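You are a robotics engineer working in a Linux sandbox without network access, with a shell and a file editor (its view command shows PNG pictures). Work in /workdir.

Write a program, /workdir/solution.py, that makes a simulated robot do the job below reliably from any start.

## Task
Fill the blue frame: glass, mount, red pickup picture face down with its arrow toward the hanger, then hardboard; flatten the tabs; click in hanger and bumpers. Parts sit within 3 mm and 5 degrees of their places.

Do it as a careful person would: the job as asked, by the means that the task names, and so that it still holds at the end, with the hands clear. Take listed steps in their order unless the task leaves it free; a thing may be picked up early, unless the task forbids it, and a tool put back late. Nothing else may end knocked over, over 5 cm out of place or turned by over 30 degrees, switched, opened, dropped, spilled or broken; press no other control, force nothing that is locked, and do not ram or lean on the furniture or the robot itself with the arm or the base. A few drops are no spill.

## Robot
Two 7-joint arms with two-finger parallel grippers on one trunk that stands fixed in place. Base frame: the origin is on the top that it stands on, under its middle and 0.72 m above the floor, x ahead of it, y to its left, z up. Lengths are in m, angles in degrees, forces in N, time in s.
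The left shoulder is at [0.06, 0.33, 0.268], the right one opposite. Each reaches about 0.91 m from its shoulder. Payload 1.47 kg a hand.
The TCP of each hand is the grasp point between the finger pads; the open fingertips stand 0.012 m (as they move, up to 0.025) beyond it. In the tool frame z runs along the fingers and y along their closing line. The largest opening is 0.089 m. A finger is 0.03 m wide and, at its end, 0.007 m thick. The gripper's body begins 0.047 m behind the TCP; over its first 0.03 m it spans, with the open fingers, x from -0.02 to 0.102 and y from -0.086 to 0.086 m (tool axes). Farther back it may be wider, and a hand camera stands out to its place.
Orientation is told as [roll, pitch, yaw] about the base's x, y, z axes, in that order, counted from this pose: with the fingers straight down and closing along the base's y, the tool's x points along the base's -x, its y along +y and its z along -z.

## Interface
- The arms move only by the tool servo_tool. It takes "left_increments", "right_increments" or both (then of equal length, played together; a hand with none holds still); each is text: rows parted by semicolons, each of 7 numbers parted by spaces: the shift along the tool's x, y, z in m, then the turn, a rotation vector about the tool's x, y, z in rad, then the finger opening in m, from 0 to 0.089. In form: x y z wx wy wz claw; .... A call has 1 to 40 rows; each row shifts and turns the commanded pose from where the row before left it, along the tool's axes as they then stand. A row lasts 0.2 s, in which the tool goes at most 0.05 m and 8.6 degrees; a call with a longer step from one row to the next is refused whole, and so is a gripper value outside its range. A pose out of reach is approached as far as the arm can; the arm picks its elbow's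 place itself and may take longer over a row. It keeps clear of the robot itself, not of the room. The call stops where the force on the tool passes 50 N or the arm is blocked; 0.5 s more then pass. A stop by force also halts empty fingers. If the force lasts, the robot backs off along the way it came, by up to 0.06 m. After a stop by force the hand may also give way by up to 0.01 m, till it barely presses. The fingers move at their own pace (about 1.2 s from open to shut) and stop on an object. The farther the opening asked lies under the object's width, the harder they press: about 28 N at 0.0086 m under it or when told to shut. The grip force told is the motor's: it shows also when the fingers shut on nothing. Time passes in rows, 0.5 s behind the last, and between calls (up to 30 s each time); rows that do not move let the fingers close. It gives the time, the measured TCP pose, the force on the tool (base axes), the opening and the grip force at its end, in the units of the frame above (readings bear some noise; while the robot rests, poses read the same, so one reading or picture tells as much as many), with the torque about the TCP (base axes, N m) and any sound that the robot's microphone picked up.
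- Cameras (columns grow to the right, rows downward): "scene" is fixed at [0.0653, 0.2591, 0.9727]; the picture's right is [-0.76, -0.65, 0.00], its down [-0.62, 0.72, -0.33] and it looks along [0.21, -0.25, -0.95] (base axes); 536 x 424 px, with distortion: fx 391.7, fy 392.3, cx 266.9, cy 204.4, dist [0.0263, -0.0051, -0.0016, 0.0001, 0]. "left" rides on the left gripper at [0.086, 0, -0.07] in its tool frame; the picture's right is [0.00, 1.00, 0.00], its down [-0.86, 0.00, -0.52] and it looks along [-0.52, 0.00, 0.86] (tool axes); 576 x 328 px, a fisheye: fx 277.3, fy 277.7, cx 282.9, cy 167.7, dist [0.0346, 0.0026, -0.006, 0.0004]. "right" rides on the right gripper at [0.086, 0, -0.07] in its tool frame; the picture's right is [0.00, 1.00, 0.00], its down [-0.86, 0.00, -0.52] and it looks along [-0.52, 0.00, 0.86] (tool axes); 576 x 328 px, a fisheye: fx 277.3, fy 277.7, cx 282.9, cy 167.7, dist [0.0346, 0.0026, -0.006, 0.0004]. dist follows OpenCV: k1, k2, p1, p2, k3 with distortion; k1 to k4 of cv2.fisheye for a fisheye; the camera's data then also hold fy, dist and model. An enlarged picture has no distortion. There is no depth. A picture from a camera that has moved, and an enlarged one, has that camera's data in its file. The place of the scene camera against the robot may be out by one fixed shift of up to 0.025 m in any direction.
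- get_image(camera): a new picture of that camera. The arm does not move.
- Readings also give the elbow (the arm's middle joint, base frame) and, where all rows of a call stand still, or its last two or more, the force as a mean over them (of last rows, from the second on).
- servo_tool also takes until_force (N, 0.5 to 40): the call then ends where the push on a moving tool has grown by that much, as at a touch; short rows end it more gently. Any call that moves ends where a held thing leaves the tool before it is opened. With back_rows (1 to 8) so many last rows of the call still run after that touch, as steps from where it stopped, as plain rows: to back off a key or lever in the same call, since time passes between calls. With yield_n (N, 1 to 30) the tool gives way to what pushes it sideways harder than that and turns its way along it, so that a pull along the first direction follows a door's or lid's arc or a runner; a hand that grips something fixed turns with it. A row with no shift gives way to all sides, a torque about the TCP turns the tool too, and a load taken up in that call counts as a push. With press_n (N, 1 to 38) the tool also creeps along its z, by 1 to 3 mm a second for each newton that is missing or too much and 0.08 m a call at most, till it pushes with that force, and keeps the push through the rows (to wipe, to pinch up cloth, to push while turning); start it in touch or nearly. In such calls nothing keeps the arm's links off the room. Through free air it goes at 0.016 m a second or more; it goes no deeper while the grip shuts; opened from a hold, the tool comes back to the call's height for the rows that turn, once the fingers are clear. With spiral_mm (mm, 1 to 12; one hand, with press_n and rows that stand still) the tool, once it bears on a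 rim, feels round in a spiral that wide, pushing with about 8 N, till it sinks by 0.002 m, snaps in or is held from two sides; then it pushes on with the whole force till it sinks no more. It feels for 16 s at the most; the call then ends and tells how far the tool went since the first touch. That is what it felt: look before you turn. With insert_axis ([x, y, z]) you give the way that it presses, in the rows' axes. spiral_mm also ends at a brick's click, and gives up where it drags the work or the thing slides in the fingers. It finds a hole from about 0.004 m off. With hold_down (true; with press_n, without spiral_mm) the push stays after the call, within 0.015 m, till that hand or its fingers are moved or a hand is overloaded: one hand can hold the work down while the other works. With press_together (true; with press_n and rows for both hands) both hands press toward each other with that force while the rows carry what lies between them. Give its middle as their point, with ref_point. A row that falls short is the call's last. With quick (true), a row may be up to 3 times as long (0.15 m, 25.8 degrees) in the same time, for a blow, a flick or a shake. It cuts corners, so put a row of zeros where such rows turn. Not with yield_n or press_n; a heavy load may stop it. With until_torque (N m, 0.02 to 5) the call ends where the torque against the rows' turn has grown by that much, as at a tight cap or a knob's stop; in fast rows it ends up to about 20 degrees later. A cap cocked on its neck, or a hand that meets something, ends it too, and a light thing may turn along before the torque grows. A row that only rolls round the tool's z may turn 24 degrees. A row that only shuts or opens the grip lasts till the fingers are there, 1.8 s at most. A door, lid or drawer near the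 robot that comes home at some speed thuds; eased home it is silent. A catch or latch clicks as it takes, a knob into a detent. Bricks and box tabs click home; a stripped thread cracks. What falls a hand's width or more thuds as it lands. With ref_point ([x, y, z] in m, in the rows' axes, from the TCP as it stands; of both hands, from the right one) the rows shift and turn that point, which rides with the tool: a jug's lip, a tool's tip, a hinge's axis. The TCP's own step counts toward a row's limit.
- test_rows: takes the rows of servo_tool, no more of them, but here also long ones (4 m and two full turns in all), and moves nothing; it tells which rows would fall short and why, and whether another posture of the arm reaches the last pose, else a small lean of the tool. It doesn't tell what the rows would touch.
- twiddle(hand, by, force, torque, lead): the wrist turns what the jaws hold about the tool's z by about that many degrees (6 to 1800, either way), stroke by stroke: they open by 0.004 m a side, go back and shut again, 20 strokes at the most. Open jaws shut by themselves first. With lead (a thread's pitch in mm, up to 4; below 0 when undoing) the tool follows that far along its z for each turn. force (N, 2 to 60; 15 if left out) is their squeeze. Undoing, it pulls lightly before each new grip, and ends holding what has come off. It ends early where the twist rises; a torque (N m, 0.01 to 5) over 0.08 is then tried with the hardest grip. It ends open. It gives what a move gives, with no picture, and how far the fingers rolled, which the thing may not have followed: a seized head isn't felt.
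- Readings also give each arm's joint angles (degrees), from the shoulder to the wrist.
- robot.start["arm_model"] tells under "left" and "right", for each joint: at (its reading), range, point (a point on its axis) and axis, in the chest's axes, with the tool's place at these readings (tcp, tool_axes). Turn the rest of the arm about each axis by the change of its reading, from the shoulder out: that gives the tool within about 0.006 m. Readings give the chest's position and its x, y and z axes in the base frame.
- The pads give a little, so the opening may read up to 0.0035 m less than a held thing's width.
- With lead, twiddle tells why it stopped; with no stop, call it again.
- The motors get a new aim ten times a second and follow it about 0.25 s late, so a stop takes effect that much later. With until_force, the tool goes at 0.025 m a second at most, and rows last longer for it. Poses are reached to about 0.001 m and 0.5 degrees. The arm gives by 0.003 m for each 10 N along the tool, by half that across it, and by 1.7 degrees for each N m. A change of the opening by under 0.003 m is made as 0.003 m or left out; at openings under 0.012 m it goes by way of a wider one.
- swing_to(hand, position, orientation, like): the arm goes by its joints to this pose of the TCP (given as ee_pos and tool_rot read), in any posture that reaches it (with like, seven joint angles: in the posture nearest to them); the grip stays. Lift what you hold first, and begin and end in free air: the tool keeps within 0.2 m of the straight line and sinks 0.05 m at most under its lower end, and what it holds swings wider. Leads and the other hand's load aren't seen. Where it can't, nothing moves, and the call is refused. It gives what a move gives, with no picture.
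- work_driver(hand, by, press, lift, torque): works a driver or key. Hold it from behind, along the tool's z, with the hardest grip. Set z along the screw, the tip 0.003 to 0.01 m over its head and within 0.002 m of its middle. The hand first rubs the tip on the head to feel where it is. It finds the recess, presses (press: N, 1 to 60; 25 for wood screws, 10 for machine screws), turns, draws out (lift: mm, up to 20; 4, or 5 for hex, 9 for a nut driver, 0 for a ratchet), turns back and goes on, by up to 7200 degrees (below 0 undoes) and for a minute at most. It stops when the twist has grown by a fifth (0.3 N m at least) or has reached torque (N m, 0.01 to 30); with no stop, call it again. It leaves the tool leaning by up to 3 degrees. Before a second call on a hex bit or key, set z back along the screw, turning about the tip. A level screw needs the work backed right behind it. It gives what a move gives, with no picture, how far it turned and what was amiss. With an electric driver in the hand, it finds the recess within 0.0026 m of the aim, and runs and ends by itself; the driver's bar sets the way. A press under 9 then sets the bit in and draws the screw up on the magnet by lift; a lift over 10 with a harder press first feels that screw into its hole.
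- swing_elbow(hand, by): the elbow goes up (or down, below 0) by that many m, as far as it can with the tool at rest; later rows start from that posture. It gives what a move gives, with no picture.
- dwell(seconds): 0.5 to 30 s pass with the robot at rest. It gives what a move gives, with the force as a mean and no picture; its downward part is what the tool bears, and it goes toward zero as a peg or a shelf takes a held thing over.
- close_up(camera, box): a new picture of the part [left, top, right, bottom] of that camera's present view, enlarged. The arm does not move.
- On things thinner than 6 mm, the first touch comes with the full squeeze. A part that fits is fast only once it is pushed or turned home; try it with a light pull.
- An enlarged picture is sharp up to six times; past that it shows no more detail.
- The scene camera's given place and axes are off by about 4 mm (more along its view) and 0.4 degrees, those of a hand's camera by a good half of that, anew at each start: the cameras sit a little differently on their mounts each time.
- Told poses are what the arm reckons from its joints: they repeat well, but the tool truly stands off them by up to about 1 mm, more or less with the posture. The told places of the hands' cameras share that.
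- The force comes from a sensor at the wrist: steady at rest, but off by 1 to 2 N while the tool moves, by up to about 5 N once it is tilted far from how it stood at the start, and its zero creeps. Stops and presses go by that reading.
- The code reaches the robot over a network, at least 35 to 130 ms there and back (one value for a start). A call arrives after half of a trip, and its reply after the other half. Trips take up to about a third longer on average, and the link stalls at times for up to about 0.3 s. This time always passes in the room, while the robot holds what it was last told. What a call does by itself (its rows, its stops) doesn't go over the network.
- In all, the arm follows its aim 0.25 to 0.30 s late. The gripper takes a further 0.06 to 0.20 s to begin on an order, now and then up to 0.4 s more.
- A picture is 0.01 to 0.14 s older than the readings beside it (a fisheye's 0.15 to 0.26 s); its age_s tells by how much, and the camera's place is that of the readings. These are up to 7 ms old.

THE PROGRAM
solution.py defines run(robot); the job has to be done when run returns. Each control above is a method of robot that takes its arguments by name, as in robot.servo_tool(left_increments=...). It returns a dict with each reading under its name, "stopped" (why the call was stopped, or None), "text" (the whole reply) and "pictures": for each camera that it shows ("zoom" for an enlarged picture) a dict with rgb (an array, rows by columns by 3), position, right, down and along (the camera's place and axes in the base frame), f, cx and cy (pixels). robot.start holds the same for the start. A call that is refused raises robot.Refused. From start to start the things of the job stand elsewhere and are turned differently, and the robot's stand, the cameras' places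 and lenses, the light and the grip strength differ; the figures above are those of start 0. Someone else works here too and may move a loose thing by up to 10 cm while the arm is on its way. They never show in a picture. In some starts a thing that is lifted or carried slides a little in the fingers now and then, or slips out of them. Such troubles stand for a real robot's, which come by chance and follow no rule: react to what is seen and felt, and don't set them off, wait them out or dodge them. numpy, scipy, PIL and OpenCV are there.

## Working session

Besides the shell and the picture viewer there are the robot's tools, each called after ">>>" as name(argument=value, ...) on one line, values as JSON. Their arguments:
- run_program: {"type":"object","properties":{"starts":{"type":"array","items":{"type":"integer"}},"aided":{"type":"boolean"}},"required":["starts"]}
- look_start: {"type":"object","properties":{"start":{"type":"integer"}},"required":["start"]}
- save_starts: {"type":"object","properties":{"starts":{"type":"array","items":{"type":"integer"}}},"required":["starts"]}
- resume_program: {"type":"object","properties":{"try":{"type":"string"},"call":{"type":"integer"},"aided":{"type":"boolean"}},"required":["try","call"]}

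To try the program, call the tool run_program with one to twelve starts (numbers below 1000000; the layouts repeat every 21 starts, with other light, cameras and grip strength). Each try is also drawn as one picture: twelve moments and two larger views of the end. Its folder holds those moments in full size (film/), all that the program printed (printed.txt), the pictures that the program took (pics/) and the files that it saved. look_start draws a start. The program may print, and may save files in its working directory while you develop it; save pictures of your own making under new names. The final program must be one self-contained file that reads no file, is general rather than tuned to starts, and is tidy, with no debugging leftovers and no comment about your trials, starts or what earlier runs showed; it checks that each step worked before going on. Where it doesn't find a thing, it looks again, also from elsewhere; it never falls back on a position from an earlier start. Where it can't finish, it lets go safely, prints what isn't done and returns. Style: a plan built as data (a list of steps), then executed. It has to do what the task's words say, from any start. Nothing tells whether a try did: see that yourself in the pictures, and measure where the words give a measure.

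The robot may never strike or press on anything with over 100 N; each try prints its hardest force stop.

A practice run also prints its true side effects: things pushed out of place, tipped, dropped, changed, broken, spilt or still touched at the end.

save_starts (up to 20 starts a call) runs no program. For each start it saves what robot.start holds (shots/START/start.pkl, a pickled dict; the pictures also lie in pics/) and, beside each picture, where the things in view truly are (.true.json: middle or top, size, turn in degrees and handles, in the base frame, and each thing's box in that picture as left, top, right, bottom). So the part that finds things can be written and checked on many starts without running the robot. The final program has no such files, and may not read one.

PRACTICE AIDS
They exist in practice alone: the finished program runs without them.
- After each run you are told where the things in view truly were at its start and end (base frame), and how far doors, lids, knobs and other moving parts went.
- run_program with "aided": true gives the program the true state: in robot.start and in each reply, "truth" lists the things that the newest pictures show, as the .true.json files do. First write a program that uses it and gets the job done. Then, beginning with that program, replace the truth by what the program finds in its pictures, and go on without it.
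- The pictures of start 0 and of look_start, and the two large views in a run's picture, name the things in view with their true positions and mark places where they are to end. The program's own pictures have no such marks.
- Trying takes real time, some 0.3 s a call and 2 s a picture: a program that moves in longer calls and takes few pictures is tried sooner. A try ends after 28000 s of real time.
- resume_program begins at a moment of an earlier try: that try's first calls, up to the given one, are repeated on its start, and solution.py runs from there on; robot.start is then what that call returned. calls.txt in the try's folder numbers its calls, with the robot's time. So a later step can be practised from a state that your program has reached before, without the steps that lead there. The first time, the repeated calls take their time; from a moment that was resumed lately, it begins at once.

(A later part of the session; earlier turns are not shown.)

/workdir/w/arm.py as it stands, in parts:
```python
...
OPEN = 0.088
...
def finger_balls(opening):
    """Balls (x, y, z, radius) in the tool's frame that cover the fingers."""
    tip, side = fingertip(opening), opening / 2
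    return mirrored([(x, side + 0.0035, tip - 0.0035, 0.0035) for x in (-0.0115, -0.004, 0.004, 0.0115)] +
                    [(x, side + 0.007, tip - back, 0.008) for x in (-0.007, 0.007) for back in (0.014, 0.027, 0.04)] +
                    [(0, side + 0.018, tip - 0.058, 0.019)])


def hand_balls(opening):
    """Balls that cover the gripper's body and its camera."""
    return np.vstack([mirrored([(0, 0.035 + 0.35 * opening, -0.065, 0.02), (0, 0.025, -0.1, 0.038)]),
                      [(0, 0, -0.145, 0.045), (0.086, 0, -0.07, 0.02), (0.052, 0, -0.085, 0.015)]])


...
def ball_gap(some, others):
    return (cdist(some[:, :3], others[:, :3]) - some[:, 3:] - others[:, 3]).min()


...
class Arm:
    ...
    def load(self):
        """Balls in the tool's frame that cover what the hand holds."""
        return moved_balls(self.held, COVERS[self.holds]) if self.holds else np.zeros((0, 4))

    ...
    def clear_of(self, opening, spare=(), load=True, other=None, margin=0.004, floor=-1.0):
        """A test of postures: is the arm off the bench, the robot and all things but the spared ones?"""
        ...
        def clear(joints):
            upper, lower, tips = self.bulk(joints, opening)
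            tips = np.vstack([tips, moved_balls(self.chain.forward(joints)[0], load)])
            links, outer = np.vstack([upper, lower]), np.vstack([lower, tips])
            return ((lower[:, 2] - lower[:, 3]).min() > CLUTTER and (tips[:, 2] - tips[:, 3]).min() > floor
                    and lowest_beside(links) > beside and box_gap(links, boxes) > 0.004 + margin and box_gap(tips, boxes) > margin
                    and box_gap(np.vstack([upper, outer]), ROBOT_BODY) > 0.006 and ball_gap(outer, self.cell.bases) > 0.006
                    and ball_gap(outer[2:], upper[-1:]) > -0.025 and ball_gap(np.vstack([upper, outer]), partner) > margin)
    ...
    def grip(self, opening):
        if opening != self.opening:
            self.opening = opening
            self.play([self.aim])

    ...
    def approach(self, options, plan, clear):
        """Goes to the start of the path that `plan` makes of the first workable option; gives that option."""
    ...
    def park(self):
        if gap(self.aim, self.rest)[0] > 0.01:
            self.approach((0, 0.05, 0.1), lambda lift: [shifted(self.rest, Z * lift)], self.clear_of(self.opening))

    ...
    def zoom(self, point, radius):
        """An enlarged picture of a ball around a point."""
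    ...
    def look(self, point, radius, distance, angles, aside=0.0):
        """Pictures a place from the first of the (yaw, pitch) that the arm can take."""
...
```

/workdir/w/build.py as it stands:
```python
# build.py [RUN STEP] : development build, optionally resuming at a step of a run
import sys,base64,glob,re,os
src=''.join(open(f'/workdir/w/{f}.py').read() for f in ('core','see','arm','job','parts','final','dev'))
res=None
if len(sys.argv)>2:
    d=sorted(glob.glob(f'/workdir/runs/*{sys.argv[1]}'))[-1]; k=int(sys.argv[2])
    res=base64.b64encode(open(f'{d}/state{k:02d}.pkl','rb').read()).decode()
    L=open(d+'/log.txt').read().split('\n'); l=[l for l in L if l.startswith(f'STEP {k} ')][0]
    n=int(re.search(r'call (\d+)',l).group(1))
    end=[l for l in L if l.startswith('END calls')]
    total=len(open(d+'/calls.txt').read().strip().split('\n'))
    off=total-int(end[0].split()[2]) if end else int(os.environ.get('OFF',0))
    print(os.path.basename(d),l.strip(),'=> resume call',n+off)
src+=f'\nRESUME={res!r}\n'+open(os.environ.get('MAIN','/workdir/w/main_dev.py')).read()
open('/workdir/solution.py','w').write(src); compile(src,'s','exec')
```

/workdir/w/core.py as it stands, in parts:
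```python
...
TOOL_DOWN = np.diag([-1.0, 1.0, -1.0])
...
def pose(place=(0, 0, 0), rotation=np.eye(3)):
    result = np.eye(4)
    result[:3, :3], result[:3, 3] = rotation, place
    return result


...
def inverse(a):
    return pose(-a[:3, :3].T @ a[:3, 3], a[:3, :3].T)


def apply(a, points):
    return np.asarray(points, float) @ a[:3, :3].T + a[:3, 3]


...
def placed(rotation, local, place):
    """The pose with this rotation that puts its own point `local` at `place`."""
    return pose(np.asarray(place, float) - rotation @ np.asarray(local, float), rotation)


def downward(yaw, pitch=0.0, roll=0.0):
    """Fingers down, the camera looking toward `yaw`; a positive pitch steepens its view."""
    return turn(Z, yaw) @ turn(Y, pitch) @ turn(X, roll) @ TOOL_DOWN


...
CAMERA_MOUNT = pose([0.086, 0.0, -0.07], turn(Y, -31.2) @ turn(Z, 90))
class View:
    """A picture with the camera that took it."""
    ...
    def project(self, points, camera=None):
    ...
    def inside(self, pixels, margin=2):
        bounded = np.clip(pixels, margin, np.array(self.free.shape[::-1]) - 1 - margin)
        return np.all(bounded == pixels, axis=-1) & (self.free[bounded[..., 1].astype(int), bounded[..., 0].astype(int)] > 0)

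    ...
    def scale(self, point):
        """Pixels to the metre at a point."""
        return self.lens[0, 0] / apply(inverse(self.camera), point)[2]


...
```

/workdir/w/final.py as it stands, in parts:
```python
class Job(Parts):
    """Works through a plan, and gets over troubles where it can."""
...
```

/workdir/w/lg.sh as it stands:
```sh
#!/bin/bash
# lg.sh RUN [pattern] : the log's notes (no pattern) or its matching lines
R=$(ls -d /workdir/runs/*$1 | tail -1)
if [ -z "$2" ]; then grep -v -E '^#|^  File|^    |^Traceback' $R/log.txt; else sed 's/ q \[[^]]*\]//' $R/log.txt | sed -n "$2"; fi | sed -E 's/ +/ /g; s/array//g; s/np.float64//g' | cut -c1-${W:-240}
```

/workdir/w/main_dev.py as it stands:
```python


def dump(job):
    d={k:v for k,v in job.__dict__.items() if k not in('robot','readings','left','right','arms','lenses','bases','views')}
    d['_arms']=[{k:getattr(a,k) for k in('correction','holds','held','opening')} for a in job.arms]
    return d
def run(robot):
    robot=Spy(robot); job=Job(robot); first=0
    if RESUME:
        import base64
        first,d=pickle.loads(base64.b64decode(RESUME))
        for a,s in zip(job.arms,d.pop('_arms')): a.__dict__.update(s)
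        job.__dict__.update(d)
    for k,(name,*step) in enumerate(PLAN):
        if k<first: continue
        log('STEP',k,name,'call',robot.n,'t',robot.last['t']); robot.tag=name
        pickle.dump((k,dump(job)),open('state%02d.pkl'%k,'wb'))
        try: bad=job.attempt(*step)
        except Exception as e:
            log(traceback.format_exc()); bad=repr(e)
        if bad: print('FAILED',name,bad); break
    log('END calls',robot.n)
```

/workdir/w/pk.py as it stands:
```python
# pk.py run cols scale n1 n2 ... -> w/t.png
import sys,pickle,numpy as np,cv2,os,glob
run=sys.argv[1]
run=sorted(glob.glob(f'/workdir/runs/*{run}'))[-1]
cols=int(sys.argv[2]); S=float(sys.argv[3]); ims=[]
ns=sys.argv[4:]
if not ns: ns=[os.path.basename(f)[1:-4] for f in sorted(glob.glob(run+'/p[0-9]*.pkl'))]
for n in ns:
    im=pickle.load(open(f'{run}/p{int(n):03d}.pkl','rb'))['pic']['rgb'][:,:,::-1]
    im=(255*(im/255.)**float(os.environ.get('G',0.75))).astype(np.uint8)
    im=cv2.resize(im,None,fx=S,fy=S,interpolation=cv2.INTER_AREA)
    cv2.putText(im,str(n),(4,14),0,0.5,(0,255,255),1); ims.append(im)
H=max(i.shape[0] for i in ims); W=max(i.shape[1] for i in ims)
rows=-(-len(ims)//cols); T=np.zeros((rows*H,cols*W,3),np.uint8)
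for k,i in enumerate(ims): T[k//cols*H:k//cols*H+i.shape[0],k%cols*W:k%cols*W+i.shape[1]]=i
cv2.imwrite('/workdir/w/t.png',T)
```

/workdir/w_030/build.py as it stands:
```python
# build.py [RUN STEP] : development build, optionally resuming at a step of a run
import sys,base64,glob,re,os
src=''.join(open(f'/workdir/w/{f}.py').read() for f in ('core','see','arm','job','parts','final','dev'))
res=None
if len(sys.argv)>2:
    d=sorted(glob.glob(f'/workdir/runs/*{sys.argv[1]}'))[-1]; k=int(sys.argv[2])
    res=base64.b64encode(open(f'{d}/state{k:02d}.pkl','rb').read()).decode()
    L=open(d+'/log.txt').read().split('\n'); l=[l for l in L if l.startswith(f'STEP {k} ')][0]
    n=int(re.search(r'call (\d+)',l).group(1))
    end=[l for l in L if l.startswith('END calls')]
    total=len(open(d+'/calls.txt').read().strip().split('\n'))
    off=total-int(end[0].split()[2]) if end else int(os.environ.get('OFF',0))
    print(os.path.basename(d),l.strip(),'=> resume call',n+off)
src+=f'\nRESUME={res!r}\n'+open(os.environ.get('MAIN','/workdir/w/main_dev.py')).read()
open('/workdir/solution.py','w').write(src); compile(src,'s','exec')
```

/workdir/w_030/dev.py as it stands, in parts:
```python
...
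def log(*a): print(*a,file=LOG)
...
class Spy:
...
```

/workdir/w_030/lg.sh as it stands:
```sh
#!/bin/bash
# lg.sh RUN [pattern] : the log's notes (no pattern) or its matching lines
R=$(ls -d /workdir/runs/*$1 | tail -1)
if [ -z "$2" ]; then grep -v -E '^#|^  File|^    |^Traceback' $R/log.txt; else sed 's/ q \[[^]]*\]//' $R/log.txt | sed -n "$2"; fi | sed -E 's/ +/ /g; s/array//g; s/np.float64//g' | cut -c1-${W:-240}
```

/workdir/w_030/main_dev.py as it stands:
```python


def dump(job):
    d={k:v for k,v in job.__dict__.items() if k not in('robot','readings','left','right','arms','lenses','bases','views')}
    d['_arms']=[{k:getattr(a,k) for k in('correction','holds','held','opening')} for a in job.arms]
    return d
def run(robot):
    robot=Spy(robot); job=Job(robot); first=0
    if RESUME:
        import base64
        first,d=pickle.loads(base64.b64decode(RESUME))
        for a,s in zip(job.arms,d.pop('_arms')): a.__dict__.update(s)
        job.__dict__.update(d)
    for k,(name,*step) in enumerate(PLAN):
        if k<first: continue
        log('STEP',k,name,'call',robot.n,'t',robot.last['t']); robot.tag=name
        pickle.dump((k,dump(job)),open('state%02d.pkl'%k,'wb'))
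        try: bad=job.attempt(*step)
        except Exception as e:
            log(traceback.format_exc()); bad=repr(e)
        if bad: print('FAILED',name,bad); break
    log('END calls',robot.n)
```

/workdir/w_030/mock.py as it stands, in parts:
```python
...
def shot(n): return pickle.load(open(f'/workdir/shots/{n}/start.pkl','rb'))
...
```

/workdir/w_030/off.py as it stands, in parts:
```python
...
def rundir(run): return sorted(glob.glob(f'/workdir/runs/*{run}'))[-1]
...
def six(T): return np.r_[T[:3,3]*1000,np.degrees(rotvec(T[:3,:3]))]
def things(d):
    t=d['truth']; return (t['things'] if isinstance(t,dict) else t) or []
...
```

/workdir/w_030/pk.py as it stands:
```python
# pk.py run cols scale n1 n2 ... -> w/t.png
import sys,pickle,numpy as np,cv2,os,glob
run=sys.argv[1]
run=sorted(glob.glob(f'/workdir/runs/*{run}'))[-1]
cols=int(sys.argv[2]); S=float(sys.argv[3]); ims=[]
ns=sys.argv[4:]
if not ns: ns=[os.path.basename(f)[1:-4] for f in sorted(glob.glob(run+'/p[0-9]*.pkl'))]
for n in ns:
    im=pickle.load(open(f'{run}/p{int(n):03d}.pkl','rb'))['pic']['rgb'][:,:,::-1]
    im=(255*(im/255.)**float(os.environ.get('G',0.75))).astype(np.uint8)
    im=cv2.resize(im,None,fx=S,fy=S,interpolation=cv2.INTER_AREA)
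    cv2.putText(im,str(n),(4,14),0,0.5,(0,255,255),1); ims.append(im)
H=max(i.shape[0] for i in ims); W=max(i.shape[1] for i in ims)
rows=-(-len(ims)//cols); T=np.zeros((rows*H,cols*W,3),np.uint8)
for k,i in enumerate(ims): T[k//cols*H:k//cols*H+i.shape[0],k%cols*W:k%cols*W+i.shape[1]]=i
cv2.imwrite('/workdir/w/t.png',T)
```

View /workdir/runs/031_start48/film.png

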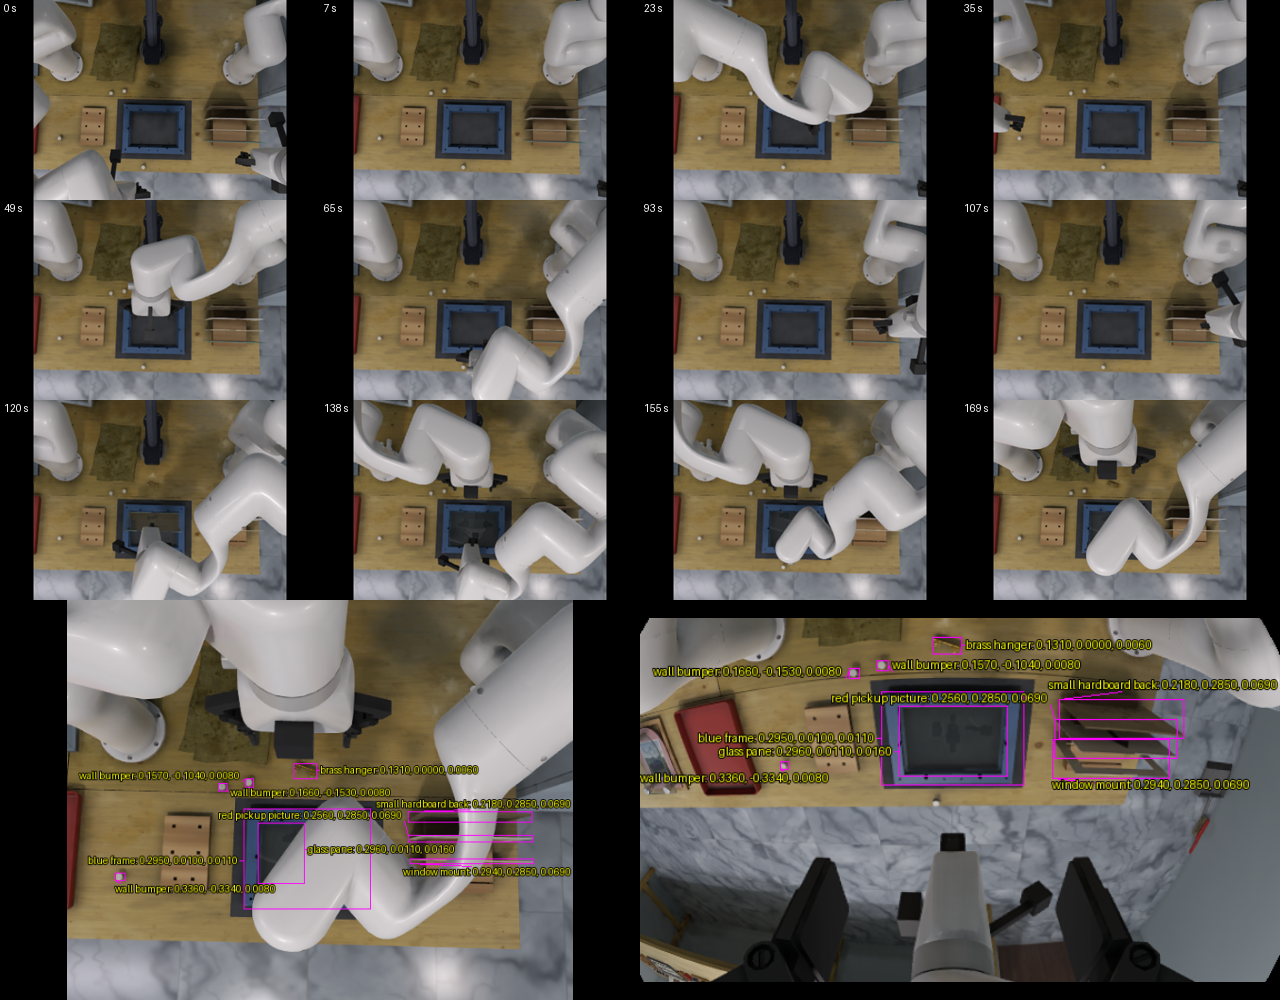

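```bash
cd /workdir; W=150 w/lg.sh 031_start57 '/^STEP 14/,/^TROUBLE/p' | grep -v -E "^#[0-9]+ [0-9]+ (sw)" | head -60
```

```text
STEP 14 click in the bumper 4 call 458 t 739.4
#459 742 se r [412.7 -99.3 78.6] [ 0 0 175] F [0.7 0.5 0.3] w 88.0 
#461 pic right [225, 72, 343, 190] click in the bumper 4
#463 pic right [226, 72, 344, 190] click in the bumper 4
#465 pic right [225, 71, 343, 189] click in the bumper 4
FOUND bumper 0 [ 348.75 -271.15 5.25] 0 {0: 35, 90: 16, 180: 30}
#466 755 se r [ 359.6 -281.1 112.7] [ 0 0 -45] F [0.6 0.5 0.2] w 28.1 
#469 pic right [218, 103, 353, 238] click in the bumper 4
HOVER right bumper 35 [-0.07 0.37 0. 0. 0. 0. ]
#470 766 se r [ 349.7 -271.2 39.1] [ 0 0 30] F [0.9 0.5 0.6] w 28.1 {'until_force': 3.0} TOUCH 
DOWN [-0.67 -0.87 -7.11 -0. 0.1 0.1 ]
#471 767 se r [ 347.5 -270.9 76.9] [ 0 0 30] F [0.7 0.6 0.1] w 28.1 
#474 pic right [218, 104, 353, 238] click in the bumper 4
HOVER right bumper 37 [-0.3 0.05 0. 0. 0. 0. ]
#475 774 se r [ 349.3 -270.5 39.1] [ 0 0 75] F [0.7 0.6 0.8] w 28.1 {'until_force': 3.0} TOUCH 
DOWN [-0.46 -0.82 -7.11 -0.1 0.1 0.1 ]
#476 774 se r [ 348. -271.6 76.9] [ 0 0 75] F [0.7 0.5 0.2] w 28.1 
#479 pic right [217, 104, 352, 239] click in the bumper 4
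HOVER right bumper 38 [-0.22 -0.03 0. 0. 0. 0. ]
#480 781 se r [ 348.5 -271. 38.9] [ 0 0 120] F [0.5 0.6 1. ] w 28.1 {'until_force': 3.0} TOUCH 
DOWN [ 0.38 -0.17 -6.91 0.1 -0.3 0.1 ]
#481 782 se r [ 347.7 -270.4 77. ] [ 0 0 120] F [ 0.8 0.5 -0.1] w 28.1 
#484 pic right [218, 105, 352, 240] click in the bumper 4
HOVER right bumper 37 [ 0.14 -0.21 0. 0. 0. 0. ]
#485 788 se r [ 348.6 -270.8 39.1] [ 0 0 165] F [0.6 0.5 0.9] w 28.1 {'until_force': 3.0} TOUCH 
DOWN [ 0.24 -0.24 -7.11 -0.2 0.1 -0.1 ]
#486 789 se r [ 347.4 -271.2 77.3] [ 0 0 165] F [0.6 0.5 0.2] w 28.1 
#488 793 se l [430.1 379.5 329.7] [ 0 0 -180] F [ 0.3 -0.3 -0.1] w 28.1 
#491 pic left [213, 100, 346, 233] click in the bumper 4
HOVER left bumper 36 [0.26 0.1 0. 0. 0. 0. ]
#492 800 se l [ 349.1 -271.2 39. ] [0 0 0] F [ 0.1 -0.1 0.7] w 28.1 {'until_force': 3.0} TOUCH 
DOWN [-0.09 -0.16 -7.01 -0. 0.2 0.1 ]
#493 802 se l [ 348.4 -270.9 77.1] [0 0 0] F [ 0.1 -0.3 -0.3] w 28.1 
#496 pic left [212, 101, 345, 234] click in the bumper 4
HOVER left bumper 36 [-0.23 0.26 0. 0. 0. 0. ]
#497 808 se l [ 349.2 -270.5 39.1] [ 0 0 45] F [-0.1 -0.3 0.5] w 28.1 {'until_force': 3.0} TOUCH 
DOWN [-0.49 -0.1 -7.11 0. 0. 0.1 ]
#498 809 se l [ 348.9 -271.3 76.3] [ 0 0 45] F [ 0.2 -0.2 -0.4] w 28.1 
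#501 pic left [213, 100, 346, 233] click in the bumper 4
HOVER left bumper 38 [0.13 0.51 0. 0. 0. 0. ]
#502 815 se l [ 349.1 -270.6 39.1] [ 0 0 90] F [ 0. -0.2 0.5] w 28.1 {'until_force': 3.0} TOUCH 
DOWN [ 0.33 -0.19 -7.11 0. 0. 0. ]
#503 816 se l [ 348.8 -270.8 77.3] [ 0 0 90] F [ 0.3 -0.4 -0.3] w 28.1 
#506 pic left [212, 100, 346, 234] click in the bumper 4
HOVER left bumper 39 [-0.33 -0.61 0. 0. 0. 0. ]
#507 822 se l [ 349. -270.3 39. ] [ 0 0 135] F [ 0.4 -0.6 0.6] w 28.1 {'until_force': 3.0} TOUCH 
DOWN [-0.11 -0.71 -7.01 0. 0. 0.1 ]
#508 824 se l [ 348.6 -271.4 77.3] [ 0 0 135] F [ 0.2 -0.5 -0.4] w 28.1 
TROUBLE the bumper is out of the fingers' reach call 508 ['click_in', 'fetch_part', 'pick_part']
```

```bash
cd /workdir; python w/pk.py 031_start57 3 0.6 461 463 465 469 479 491; grep -h "^FOUND" runs/03[01]_*/log.txt | sed -E 's/ +/ /g' | cut -c1-100 | sort -k2,3 | awk '{print}' | head -90
```

```text
FOUND bumper 0 [ 130.03 -141.87 6.13] 0 {0: 37, 90: 15, 180: 33}
FOUND bumper 0 [ 146.69 -204.18 5.82] 0 {0: 36, 90: 13, 180: 30}
FOUND bumper 0 [ 146.74 -227.87 6.2 ] 0 {0: 29, 90: 12, 180: 22}
FOUND bumper 0 [ 174.49 -275.86 6.16] 0 {0: 34, 90: 17, 180: 30}
FOUND bumper 0 [ 183.26 -101.79 5.85] 0 {0: 34, 90: 18, 180: 30}
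FOUND bumper 0 [ 187.33 -254.87 6.08] 0 {0: 25, 90: 11, 180: 16}
FOUND bumper 0 [ 188.79 -156.2 6.3 ] 0 {0: 36, 90: 13, 180: 30}
FOUND bumper 0 [ 192.36 -217.25 6.09] 0 {0: 30, 90: 11, 180: 25}
FOUND bumper 0 [ 194.39 -208.49 5.9 ] 0 {0: 32, 90: 13, 180: 27}
FOUND bumper 0 [ 212.7 -375.85 6.52] 0 {0: 33, 90: 14, 180: 28}
FOUND bumper 0 [ 214.02 -203.05 5.77] 0 {0: 35, 90: 18, 180: 32}
FOUND bumper 0 [ 221.86 -266.16 5.96] 0 {0: 37, 90: 19, 180: 32}
FOUND bumper 0 [ 228.51 -322.29 6.05] 0 {0: 32, 90: 17, 180: 30}
FOUND bumper 0 [ 237.93 -314.26 5.71] 0 {0: 34, 90: 12, 180: 29}
FOUND bumper 0 [ 265.64 -328.45 6.17] 0 {0: 30, 90: 16, 180: 27}
FOUND bumper 0 [ 267.53 -353.64 6.3 ] 0 {0: 35, 90: 12, 180: 30}
FOUND bumper 0 [ 299.36 -304.28 5.95] 0 {0: 32, 90: 12, 180: 27}
FOUND bumper 0 [ 307.35 -314.16 5.52] 0 {0: 35, 90: 10, 180: 30}
FOUND bumper 0 [ 307.93 -324.83 6.28] 0 {0: 27, 90: 8, 180: 21}
FOUND bumper 0 [ 322.08 -143.75 5.82] 0 {0: 37, 90: 13, 180: 30}
FOUND bumper 0 [ 327.24 -329.58 6.02] 0 {0: 36, 90: 14, 180: 31}
FOUND bumper 0 [ 348.36 -271.02 5.59] 0 {0: 35, 90: 17, 180: 30}
FOUND bumper 0 [ 348.58 -271.18 5.54] 0 {0: 31, 90: 17, 180: 27}
FOUND bumper 0 [ 348.7 -271.14 5.3 ] 0 {0: 27, 90: 17, 180: 24}
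FOUND bumper 0 [ 348.75 -271.01 5.9 ] 0 {0: 29, 90: 16, 180: 26}
FOUND bumper 0 [ 348.75 -271.15 5.25] 0 {0: 35, 90: 16, 180: 30}
FOUND bumper 0 [ 349.89 -323.57 6.39] 0 {0: 31, 90: 10, 180: 26}
FOUND bumper 0 [ 361.21 -305.65 5.99] 0 {0: 28, 90: 9, 180: 22}
FOUND bumper 0 [ 369.75 -299.99 5.58] 0 {0: 35, 90: 9, 180: 28}
FOUND bumper 0 [ 377.36 -302.94 5.91] 0 {0: 30, 90: 13, 180: 26}
FOUND bumper 0 [ 381.79 -179.75 5.72] 0 {0: 32, 90: 16, 180: 26}
FOUND bumper 0 [ 383.75 -211.54 5.25] 0 {0: 36, 90: 10, 180: 28}
FOUND bumper 0 [ 389.97 -174.26 5.78] 0 {0: 35, 90: 11, 180: 28}
FOUND bumper 0 [ 390.27 -172.63 5.52] 0 {0: 36, 90: 13, 180: 31}
FOUND bumper 0 [ 399.01 -201.2 5.87] 0 {0: 35, 90: 16, 180: 32}
FOUND bumper 0 [ 420.2 -189.82 5.02] 0 {0: 29, 90: 10, 180: 21}
FOUND bumper 0 [ 420.39 -267.85 6.41] 0 {0: 32, 90: 12, 180: 27}
FOUND bumper 0 [116.34 -16.16 5.43] 0 {0: 28, 90: 17, 180: 25}
FOUND bumper 0 [130.66 26.05 6.76] 0 {0: 36, 90: 9, 180: 30}
FOUND bumper 0 [133.87 -58.19 5.36] 0 {0: 35, 90: 14, 180: 32}
FOUND bumper 0 [139.43 -12.11 6.11] 0 {0: 32, 90: 9, 180: 25}
FOUND bumper 0 [209.47 90.01 8.03] 0 {0: 27, 90: 15, 180: 23}
FOUND bumper 0 [215.71 -82.54 8.17] 0 {0: 29, 90: 14, 180: 25}
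FOUND bumper 0 [395.86 180.84 5.52] 0 {0: 33, 90: 13, 180: 29}
FOUND bumper 0 [412.56 -22.32 5.76] 0 {0: 37, 90: 17, 180: 34}
FOUND bumper 0 [417.47 54.23 6.24] 0 {0: 36, 90: 16, 180: 33}
FOUND bumper 0 [420.94 -26.96 5.71] 0 {0: 36, 90: 14, 180: 31}
FOUND bumper 0 [433.02 -99.53 5.24] 0 {0: 37, 90: 9, 180: 29}
FOUND bumper 0 [434.56 -78.98 5.99] 0 {0: 37, 90: 13, 180: 32}
FOUND bumper 0 [81.14 0.97 6.17] 0 {0: 26, 90: 12, 180: 22}
FOUND bumper 0 [94.95 0.34 6.26] 0 {0: 31, 90: 14, 180: 27}
FOUND bumper 180 [ 385.2 -160.16 9.21] 0 {0: 38, 90: 17, 180: 46}
FOUND bumper 90 [ 318.91 -399.06 7.7 ] -112 {0: 17, 90: 36, 180: 16}
FOUND bumper 90 [ 319. -399.15 7.47] -112 {0: 16, 90: 36, 180: 16}
FOUND bumper 90 [ 319.08 -399.02 7.52] -112 {0: 18, 90: 32, 180: 16}
FOUND bumper 90 [ 319.08 -399.53 7.87] -112 {0: 18, 90: 30, 180: 17}
FOUND hanger 0 [ 254.94 -249.62 12.53] 139 {0: 98, 90: 57, 180: 63}
FOUND hanger 0 [308.15 74.04 20.1 ] 0 {0: 111, 90: 75, 180: 90}
FOUND hanger 0 [309.85 150.94 19.3 ] -1 {0: 111, 90: 69, 180: 88}
FOUND hanger 90 [ 119.35 -234.09 6.08] 106 {0: 29, 90: 34, 180: 25}
FOUND hanger 90 [ 121.86 -242.72 6.13] 106 {0: 37, 90: 47, 180: 38}
FOUND hanger 90 [ 178.56 -150.42 6.11] 9 {0: 55, 90: 120, 180: 64}
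FOUND hanger 90 [ 253.74 -338.93 5.46] -46 {0: 45, 90: 128, 180: 60}
FOUND hanger 90 [ 257.5 -324.69 6.15] -58 {0: 55, 90: 126, 180: 66}
FOUND hanger 90 [ 370.54 -174.02 5.7 ] 149 {0: 45, 90: 114, 180: 47}
FOUND hanger 90 [ 387.97 -171.79 5.97] 73 {0: 74, 90: 121, 180: 62}
FOUND hanger 90 [ 389.72 -267.03 5.64] -179 {0: 74, 90: 119, 180: 92}
FOUND hanger 90 [ 391.02 -159.14 5.92] -6 {0: 56, 90: 119, 180: 74}
FOUND hanger 90 [ 396.1 -189.58 5.42] -115 {0: 65, 90: 126, 180: 75}
FOUND hanger 90 [ 404.53 -191.88 6.65] -179 {0: 58, 90: 119, 180: 75}
FOUND hanger 90 [115.93 65.38 5.98] 112 {0: 79, 90: 125, 180: 90}
FOUND hanger 90 [119.7 -45.68 6.36] -173 {0: 47, 90: 118, 180: 64}
FOUND hanger 90 [289.94 3.11 23.04] 0 {0: 56, 90: 128, 180: 63}
FOUND hanger 90 [421.68 2.78 5.76] -104 {0: 58, 90: 119, 180: 87}
```

View /workdir/w/t.png

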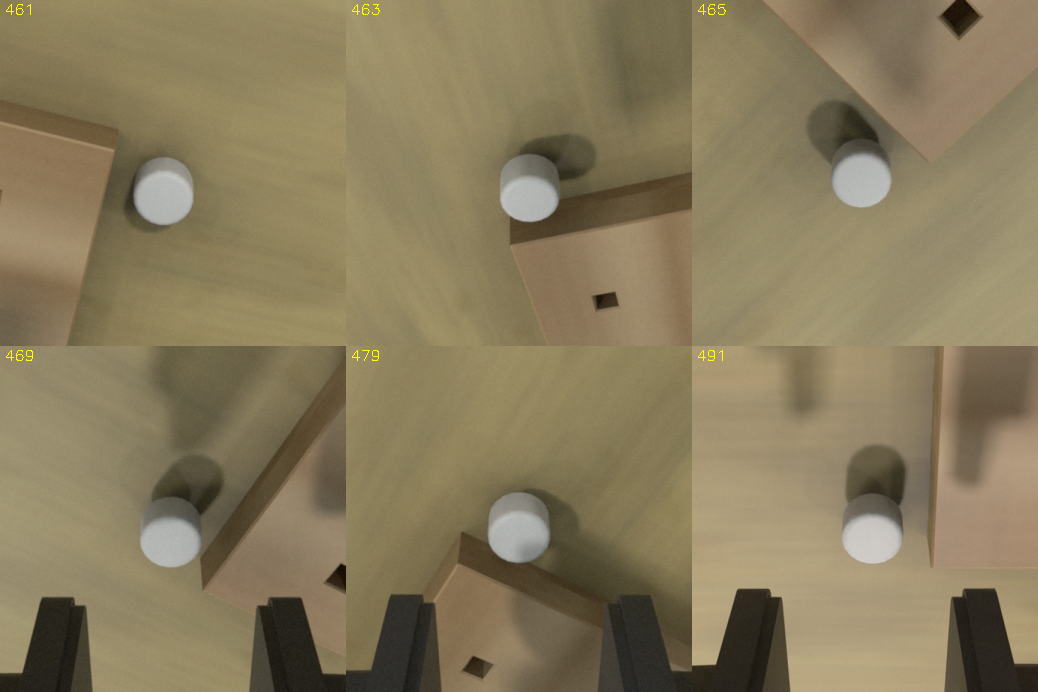

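```bash
cd /workdir; for r in runs/03[01]_*; do echo -n "$(basename $r): "; grep -hE "^(RACKED|INHAND|STAND|RISE)" $r/log.txt | python3 -c "
import sys,re
o=[]
for l in sys.stdin:
    n=[float(x) for x in re.findall(r'-?\d+\.\d*(?:e-?\d+)?',l)]
    k=l.split()[0]
    if k=='RACKED': o.append('| r%.1f'%n[2])
    if k=='INHAND': o.append('h%.1f,%.1f,%.1f'%(n[1],n[3],n[5]))
    if k=='STAND': o.append('s%.1f'%n[-1])
    if k=='RISE': o.append('R%.1f'%n[-1])
print(' '.join(o))"; done; W=150 w/lg.sh 031_start52 '/^STEP 5/,/^TROUBLE/p'
```

```text
030_start0: | r-0.5 h0.0,-0.9,0.2 s-0.7 R-0.6 | r-0.0 h-1.0,-0.5,0.0 s-0.5 R-0.2 | r-2.3 h-0.7,-0.2,0.1 s-0.1 R-0.5 | r1.7 h-1.1,-0.7,0.0 s-0.7 R-0.7
030_start1: | r0.0 h-0.1,-0.0,0.1 s0.1 R-0.7 | r0.3 h0.1,-0.1,-0.0 s-0.5 R-0.2 | r-0.3 h0.3,-1.2,0.1 s-1.3 R-0.6 | r-2.4 h0.0,-0.9,-0.0 s-1.7 R-0.9
030_start11: | r-0.0 h-0.2,-0.3,0.4 s0.5 R-0.1 | r0.0 h-0.4,0.4,0.2 s-0.4 R-0.3 | r-0.0 h-0.7,0.6,0.2 s0.2 R-0.5 | r1.1 h0.1,-0.6,0.3 s-0.4 R-0.5
030_start16: | r-0.2 h0.1,0.8,0.0 s0.8 R-0.3 | r-0.2 h-0.1,-0.2,-0.0 s-0.6 R-0.4 | r1.3 h-0.4,-0.8,-0.1 s-0.9 R-0.7 | r-0.7 h-0.3,-0.6,0.1 s-0.6 R-0.7
030_start17: | r0.2 h-0.1,-0.5,0.1 s-0.2 R-0.6 | r0.4 h-0.0,-0.7,0.2 s-1.4 R-0.6 | r-0.0 h0.4,-0.8,0.1 s-0.9 R-1.0 | r-0.3 h0.1,-1.1,0.0 s-0.8 R-0.7
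030_start3: | r-0.1 h0.2,0.8,0.2 s9.9 s9.6 s0.5 R-0.7 | r0.2 h0.6,-1.3,0.1 s-1.5 R-0.8 | r0.2 h0.4,-1.2,0.0 s-1.5 R-0.9 | r-2.0 h1.0,-1.5,0.1 s-1.2 R-1.2
030_start8: | r-0.1 h0.3,0.4,-0.0 s0.6 R-0.4 | r-0.2 h-0.1,-0.3,0.0 s-0.7 R-0.5 | r-0.5 h-0.9,0.2,0.1 s-0.1 R-0.7 | r-0.7 h-0.4,-0.3,0.1 s-0.1 R-0.8
031_start44: | r-0.3 h-0.4,-0.8,0.3 s-0.5 R-0.7 | r-0.2 h-0.4,-0.5,0.2 s-0.1 R-0.7 | r-0.6 h-0.6,-0.8,0.2 s-0.9 R-0.6 | r-0.7 h-0.4,-0.4,0.2 s-0.1 R-0.9
031_start46: | r-0.2 h-0.7,1.2,0.1 s1.0 R-0.4 | r0.0 h-1.0,0.3,-0.0 s0.2 R-0.5 | r-0.3 h-0.3,0.2,-0.2 s-0.2 R-0.6 | r-0.3 h-0.7,-0.2,-0.0 s0.5 R-1.0
031_start47: | r-0.6 h-1.2,-5.2,0.3 s0.4 R-0.4 | r-0.3 h-1.2,1.6,0.2 s0.9 R-0.4 | r-0.3 h1.2,0.6,0.1 s0.4 R-0.5 | r-0.5 h1.2,1.5,0.1 s1.3 R-0.7
031_start48: | r-0.5 h0.3,0.4,-0.0 s-0.2 R8.9
031_start49: | r0.0 h-0.3,0.7,0.1 s0.9
031_start51: | r-0.0 h0.8,-0.1,0.6 s-0.7 R8.1
031_start52: | r0.0 h0.4,-0.4,0.3 s0.5
031_start54: | r0.3 h0.4,-2.8,-0.1 s-2.3 R-0.4 | r0.2 h0.6,2.4,0.1 s8.6 s9.0 s1.9 R-0.5 | r-0.1 h0.3,1.1,0.0 s0.3 R-0.6 | r-2.5 h0.7,-0.4,0.3 s-0.7 R-0.8
031_start55: | r-0.3 h-0.8,-0.3,0.0 s-0.6 R-0.6 | r-0.5 h-0.6,-0.2,0.1 s-0.5 R-0.5 | r-0.0 h0.1,-0.7,0.3 s3.6 s4.6 s-1.7 R-0.6 | r-0.5 h-0.6,-0.1,0.2 s5.4 s5.0 s-0.3 R-0.9
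031_start56: | r-0.3 h-0.1,-0.8,-0.1 s-1.2 R-0.5 | r-0.1 h-0.3,-0.6,0.1 s-0.2 R-0.5 | r-0.5 h-0.0,-0.9,0.1 s-1.3 R-0.6 | r-2.8 h-0.1,-0.5,0.0 s-0.5 R-1.0
031_start57: | r0.1 h1.2,0.8,-0.2 s0.8 R-0.7 | r0.3 h0.2,0.7,-0.2 s0.0 R-0.6 | r-0.1 h-1.0,-0.0,0.2 s-0.6 R-0.5 | r-0.5 h0.2,0.5,-0.2 s0.7 R-0.6
031_start60: | r-0.0 h0.6,0.8,0.2 s0.9 R-0.5 | r-0.3 h-0.1,0.0,0.1 s-0.1 R-0.5 | r-0.0 h0.4,-0.1,0.1 s-0.6 R-0.7 | r0.7 h0.4,-0.4,0.1 s-0.3 R-0.6
STEP 5 lay in the glass call 48 t 94.8
#49 104 se l [260.7 279.7 326.4] [ 0 7 20] F [0.2 0.1 0. ] w 21.8 
#50 107 sw l [331.5 261.1 188.6] [ 0 0 90] F [0.3 0.3 0.3] w 21.8 
#52 pic left [125, 23, 429, 328] lay in the glass
RACKED glass 0.6613739279704182 [0. 0. 0. 0. 0. 0.]
#53 110 se l [331.6 261.1 139.2] [ 0 0 90] F [0.4 0. 0.2] w 21.8 {'until_force': 4} 
#54 112 se l [331.6 261.1 139.1] [ 0 0 90] F [0.3 0. 0.3] w 2.0 
#55 113 se l [331.1 260.9 189.9] [ 0 0 90] F [ 0.4 0.2 -1.2] w 2.0 
#56 116 se l [331.9 71.6 189.4] [ 0 0 90] F [ 0.4 0.3 -1.1] w 2.0 
#57 119 sw l [321.4 66. 212.5] [ 30 0 167] F [ 0.3 0.1 -1. ] w 2.0 
#59 120 se l [321.6 66.8 172.5] [ 30 0 168] F [ 0.3 0. -0.8] w 2.0 
#61 124 sw r [270.6 -51.1 292.9] [ 0 -5 78] F [-0.2 0.3 0.4] w 88.9 
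#62 pic right [158, 5, 408, 255] lay in the glass
INHAND glass 0.63 [ 0.36 0.2 -0.39 -0. 0.3 0.09] [ 0.22 -0.52 0. -0. 0. 0.14]
#63 125 se l [321.1 65.9 173. ] [ 30 0 167] F [ 0.2 0.1 -0.9] w 2.0 
#64 126 se l [320. 60. 144.4] [ 30 0 167] F [ 0.4 0. -0.8] w 2.0 
#65 129 se l [320. 60.3 128.6] [ 30 0 167] F [ 0.4 0. -0.6] w 2.0 {'until_force': 2} TOUCH 
STAND glass (1, 30, 30) True 0.4904344716477882
#66 130 se l [320. 60.3 128.5] [ 30 0 167] F [0.5 0.3 0.1] w 28.1 
#67 134 se l [331.2 116.9 55.1] [ 30 0 168] F [ 0.4 0.4 -0.2] w 28.1 
#68 136 se l [334.3 127.7 55. ] [ 30 0 168] F [ 0. -1.6 0.6] w 28.1 
#69 137 se l [334.2 128.3 105. ] [ 30 0 168] F [ 0.4 -0.1 0.1] w 28.1 
#70 138 se l [334.1 128.4 105.7] [ 30 0 168] F [ 0.4 -0.1 0.2] w 0.0 
TROUBLE the left hand finds no free way call 70 ['lay_sheet', 'rise', 'approach']
```

```bash
cd /workdir; cat > w/y4.py <<'E'
exec(open('/workdir/w/mock.py').read())
T=pose([0.3343,0.1277,0.055],Rotation.from_euler('xyz',[30,0,168],degrees=True).as_matrix()@TOOL_DOWN)
for x,y in((.294,.195),(.300,.201)):
  for z in (0.06,0.08,0.1,0.12,0.134):
    p=np.array([x,y,z]); l=apply(inverse(T),p); print(x,z,(l*1000).round(), round(1000*ball_gap(np.array([[*l,0]]),np.vstack([hand_balls(.028),finger_balls(.028)])),1))
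_,d=pickle.load(open(rundir('031_start52')+'/state05.pkl','rb')); print(six(d['racked']['mount']))
E
python w/y4.py; python - <<'E'
import cv2,numpy as np,glob
f=sorted(glob.glob('/workdir/runs/031_start52/film/*.png')); print(f[-4:])
ims=[cv2.imread(x) for x in f[-3:-1]]; cv2.imwrite('/workdir/w/t.png',np.hstack(ims))
E
```

```text
0.294 0.06 [-53. -47. -33.] 36.5
0.294 0.08 [-53. -37. -50.] 35.9
0.294 0.1 [-53. -27. -68.] 24.5
0.294 0.12 [-53. -17. -85.] 18.0
0.294 0.134 [-53. -10. -97.] 17.5
0.3 0.06 [-49. -53. -37.] 34.4
0.3 0.08 [-49. -43. -54.] 30.0
0.3 0.1 [-49. -33. -71.] 19.3
0.3 0.12 [-49. -23. -89.] 12.1
0.3 0.134 [ -49.  -16. -101.] 11.5
[293.74 285.01 134.18  -0.    -0.   -90.05]
['/workdir/runs/031_start52/film/08_110s.png', '/workdir/runs/031_start52/film/09_125s.png', '/workdir/runs/031_start52/film/10_141s.png', '/workdir/runs/031_start52/film/11_150s.png']
```

View /workdir/w/t.png

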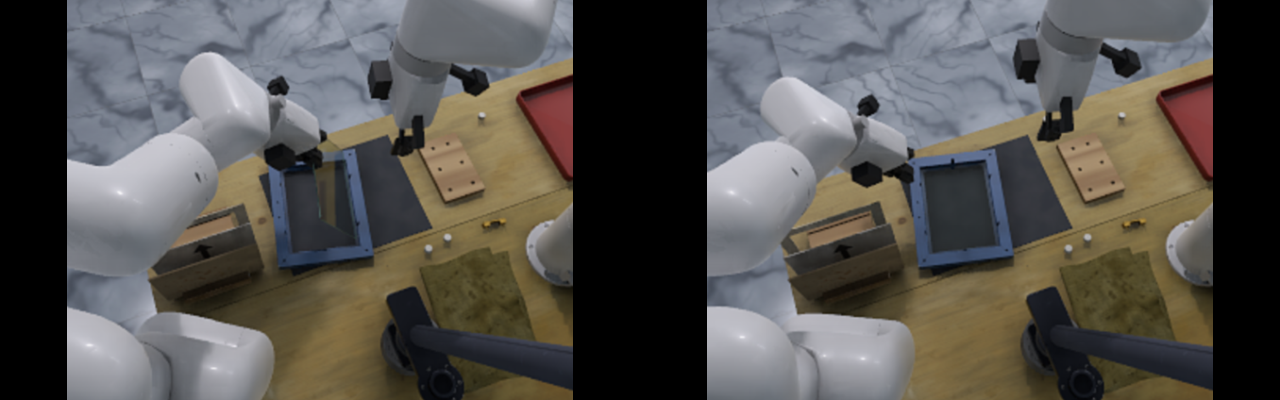

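```bash
cd /workdir; cat > w/y5.py <<'E'
exec(open('/workdir/w/mock.py').read())
import json
def tool(r,h): return pose(r[h+'_ee_pos'],Rotation.from_euler('xyz',r[h+'_tool_rot'],degrees=True).as_matrix()@TOOL_DOWN)
# find pictures that show the other hand from its side
c=[]
for run in ('030_start1','031_start44','031_start47','031_start54','031_start55'):
  for d in load(run):
    if d['camera']=='scene': continue
    o='left' if d['camera']=='right' else 'right'
    T=tool(d['read'],o); v=View(d['pic']); p=apply(T,[-.045,0,-.11]); l=apply(inverse(v.camera),p)
    if l[2]>0.05 and v.inside(v.project(p)[None],30)[0]:
        c.append((run,d['n'],np.round(apply(inverse(T),v.eye)*1000),round(v.scale(p))))
for x in c: print(x)
for s in (0,):
    st=shot(s)
    for k,p in st['pictures'].items():
        v=View(p)
        for o in('left','right'):
            T=tool(st,o); q=apply(T,[-.045,0,-.11]); print(k,o,v.project(q),np.round(apply(inverse(T),v.eye)*1000))
E
python w/y5.py | head -40
```

```text
scene left [140.66 137.6 ] [ 291.   96. -644.]
scene right [256.86  23.81] [ 306.  382. -656.]
right left [680.49 343.78] [  71. -286.  -58.]
right right [280.79 550.05] [ 86.   0. -70.]
left left [285.3  548.18] [ 85.  -1. -71.]
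left right [-82.62 344.47] [100. 286. -83.]
```

```bash
cd /workdir; cat > w/e13.py <<'E'
def run(robot):
    robot=Spy(robot); job=Job(robot); job.things.clear()
    L,R=job.left,job.right
    R.park(); L.park(); L.grip(0.028)
    p=np.array([0.36,0.12,0.12])
    for yaw in (180,90,0):
        L.approach([0],lambda _:[pose(p,downward(yaw))],L.clear_of(.028))
        for pitch in (-50,):
            R.look(p+Z*0.12,0.16,0.36,[(90,pitch),(90,pitch+10),(80,pitch+15)])
    log('END calls',robot.n)
E
MAIN=w/e13.py python w/build.py
```

```text
(no output)
```

>>> run_program(starts=[0], aided=true)

```text
start 0: the program crashed; ended at 10 s after 4 calls; force stops 0; side effects: none; picture: runs/032_start0/film.png
truly, at the start (base frame, m): blue frame middle [0.3, 0.075, 0.011], turned 179.0 degrees; glass pane middle [0.332, 0.285, 0.069], turned 90.0 degrees; window mount middle [0.294, 0.285, 0.069], turned 90.0 degrees; red pickup picture middle [0.256, 0.285, 0.069], turned 90.0 degrees; small hardboard back middle [0.218, 0.285, 0.069], turned 90.0 degrees; wall bumper middle [0.144, -0.129, 0.008], turned -71.0 degrees; wall bumper middle [0.31, -0.356, 0.008], turned 170.0 degrees; wall bumper middle [0.133, -0.286, 0.008], turned 4.0 degrees; wall bumper middle [0.369, -0.196, 0.008], turned 125.0 degrees; brass hanger middle [0.391, -0.16, 0.006], turned -6.0 degrees; near left steel tab middle [0.352, 0.142, 0.026], turned to 100.0 degrees (shut 0.0, open 100.0); near right steel tab middle [0.252, 0.144, 0.026], turned to 100.0 degrees (shut 0.0, open 100.0); far right steel tab middle [0.248, 0.009, 0.026], turned to 100.0 degrees (shut 0.0, open 100.0); right steel tab middle [0.207, 0.077, 0.026], turned to 100.0 degrees (shut 0.0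, open 100.0)
truly, at the end (base frame, m): blue frame middle [0.3, 0.075, 0.011], turned 179.0 degrees; glass pane middle [0.332, 0.285, 0.069], turned 90.0 degrees; window mount middle [0.294, 0.285, 0.069], turned 90.0 degrees; red pickup picture middle [0.256, 0.285, 0.069], turned 90.0 degrees; small hardboard back middle [0.218, 0.285, 0.069], turned 90.0 degrees; wall bumper middle [0.144, -0.129, 0.008], turned -71.0 degrees; wall bumper middle [0.31, -0.356, 0.008], turned 170.0 degrees; wall bumper middle [0.133, -0.286, 0.008], turned 4.0 degrees; wall bumper middle [0.369, -0.196, 0.008], turned 125.0 degrees; brass hanger middle [0.391, -0.16, 0.006], turned -6.0 degrees; near left steel tab middle [0.352, 0.142, 0.026], turned to 100.0 degrees (shut 0.0, open 100.0); near right steel tab middle [0.252, 0.144, 0.026], turned to 100.0 degrees (shut 0.0, open 100.0); far right steel tab middle [0.248, 0.009, 0.026], turned to 100.0 degrees (shut 0.0, open 100.0); right steel tab middle [0.207, 0.077, 0.026], turned to 100.0 degrees (shut 0.0, open 100.0); scrap tray middle [0.29, -0.5, 0.013], turned 90.0 degrees
truly, parts that move: near left steel tab turns from 0 (shut) to 100 (open) degrees: 100 at the start, 100 to 100 on the way, 100 at the end; near right steel tab turns from 0 (shut) to 100 (open) degrees: 100 at the start, 100 to 100 on the way, 100 at the end; far right steel tab turns from 0 (shut) to 100 (open) degrees: 100 at the start, 100 to 100 on the way, 100 at the end; right steel tab turns from 0 (shut) to 100 (open) degrees: 100 at the start, 100 to 100 on the way, 100 at the end
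Traceback (most recent call last):
  File "solution.py", line 1667, in run
    R.look(p+Z*0.12,0.16,0.36,[(90,pitch),(90,pitch+10),(80,pitch+15)])
    ~~~~~~^^^^^^^^^^^^^^^^^^^^^^^^^^^^^^^^^^^^^^^^^^^^^^^^^^^^^^^^^^^^^
  File "solution.py", line 923, in look
    self.approach(filter(open_sight, (placed(downward(*angle), sight, point) for angle in angles)), lambda at: [at],
    ~~~~~~~~~~~~~^^^^^^^^^^^^^^^^^^^^^^^^^^^^^^^^^^^^^^^^^^^^^^^^^^^^^^^^^^^^^^^^^^^^^^^^^^^^^^^^^^^^^^^^^^^^^^^^^^^
  File "solution.py", line 893, in approach
    raise NoWay(f"the {self.side} hand finds no free way")
<run_path>.NoWay: the right hand finds no free way
```

```bash
cd /workdir; cat > w/e13.py <<'E'
def run(robot):
    robot=Spy(robot); job=Job(robot); job.things.clear()
    L,R=job.left,job.right
    R.park(); L.park(); L.grip(0.028)
    p=np.array([0.36,0.14,0.17]); q=p+Z*0.12
    sight=apply(CAMERA_MOUNT,np.array([0,-0.14,0.99])*0.36)
    for yaw in (180,90,0):
        L.approach([0],lambda _:[pose(p,downward(yaw))],L.clear_of(.028))
        if yaw==180: R.approach([-55,-45,-35],lambda pitch:[placed(downward(90,pitch),sight,q)],R.clear_of(OPEN))
        R.zoom(q,0.16)
    log('END calls',robot.n)
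E
MAIN=w/e13.py python w/build.py
```

```text
(no output)
```

>>> run_program(starts=[0], aided=true)

```text
start 0: the program ran to its end; ended at 20 s after 10 calls; force stops 0; side effects: none; picture: runs/033_start0/film.png
truly, at the start (base frame, m): blue frame middle [0.3, 0.075, 0.011], turned 179.0 degrees; glass pane middle [0.332, 0.285, 0.069], turned 90.0 degrees; window mount middle [0.294, 0.285, 0.069], turned 90.0 degrees; red pickup picture middle [0.256, 0.285, 0.069], turned 90.0 degrees; small hardboard back middle [0.218, 0.285, 0.069], turned 90.0 degrees; wall bumper middle [0.144, -0.129, 0.008], turned -71.0 degrees; wall bumper middle [0.31, -0.356, 0.008], turned 170.0 degrees; wall bumper middle [0.133, -0.286, 0.008], turned 4.0 degrees; wall bumper middle [0.369, -0.196, 0.008], turned 125.0 degrees; brass hanger middle [0.391, -0.16, 0.006], turned -6.0 degrees; near left steel tab middle [0.352, 0.142, 0.026], turned to 100.0 degrees (shut 0.0, open 100.0); near right steel tab middle [0.252, 0.144, 0.026], turned to 100.0 degrees (shut 0.0, open 100.0); far right steel tab middle [0.248, 0.009, 0.026], turned to 100.0 degrees (shut 0.0, open 100.0); right steel tab middle [0.207, 0.077, 0.026], turned to 100.0 degrees (shut 0.0, open 100.0)
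truly, at the end (base frame, m): blue frame middle [0.3, 0.075, 0.011], turned 179.0 degrees; glass pane middle [0.332, 0.285, 0.069], turned 90.0 degrees; window mount middle [0.294, 0.285, 0.069], turned 90.0 degrees; red pickup picture middle [0.256, 0.285, 0.069], turned 90.0 degrees; small hardboard back middle [0.218, 0.285, 0.069], turned 90.0 degrees; wall bumper middle [0.144, -0.129, 0.008], turned -71.0 degrees; wall bumper middle [0.31, -0.356, 0.008], turned 170.0 degrees; wall bumper middle [0.133, -0.286, 0.008], turned 4.0 degrees; wall bumper middle [0.369, -0.196, 0.008], turned 125.0 degrees; brass hanger middle [0.391, -0.16, 0.006], turned -6.0 degrees; near left steel tab middle [0.352, 0.142, 0.026], turned to 100.0 degrees (shut 0.0, open 100.0); near right steel tab middle [0.252, 0.144, 0.026], turned to 100.0 degrees (shut 0.0, open 100.0); far left steel tab middle [0.348, 0.006, 0.026], turned to 100.0 degrees (shut 0.0, open 100.0); right steel tab middle [0.207, 0.077, 0.026], turned to 100.0 degrees (shut 0.0, open 100.0); far right steel tab middle [0.248, 0.009, 0.026], turned to 100.0 degrees (shut 0.0, open 100.0)
truly, parts that move: near left steel tab turns from 0 (shut) to 100 (open) degrees: 100 at the start, 100 to 100 on the way, 100 at the end; near right steel tab turns from 0 (shut) to 100 (open) degrees: 100 at the start, 100 to 100 on the way, 100 at the end; far right steel tab turns from 0 (shut) to 100 (open) degrees: 100 at the start, 100 to 100 on the way, 100 at the end; right steel tab turns from 0 (shut) to 100 (open) degrees: 100 at the start, 100 to 100 on the way, 100 at the end; far left steel tab turns from 0 (shut) to 100 (open) degrees: 100 at the start, 100 to 100 on the way, 100 at the end
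```

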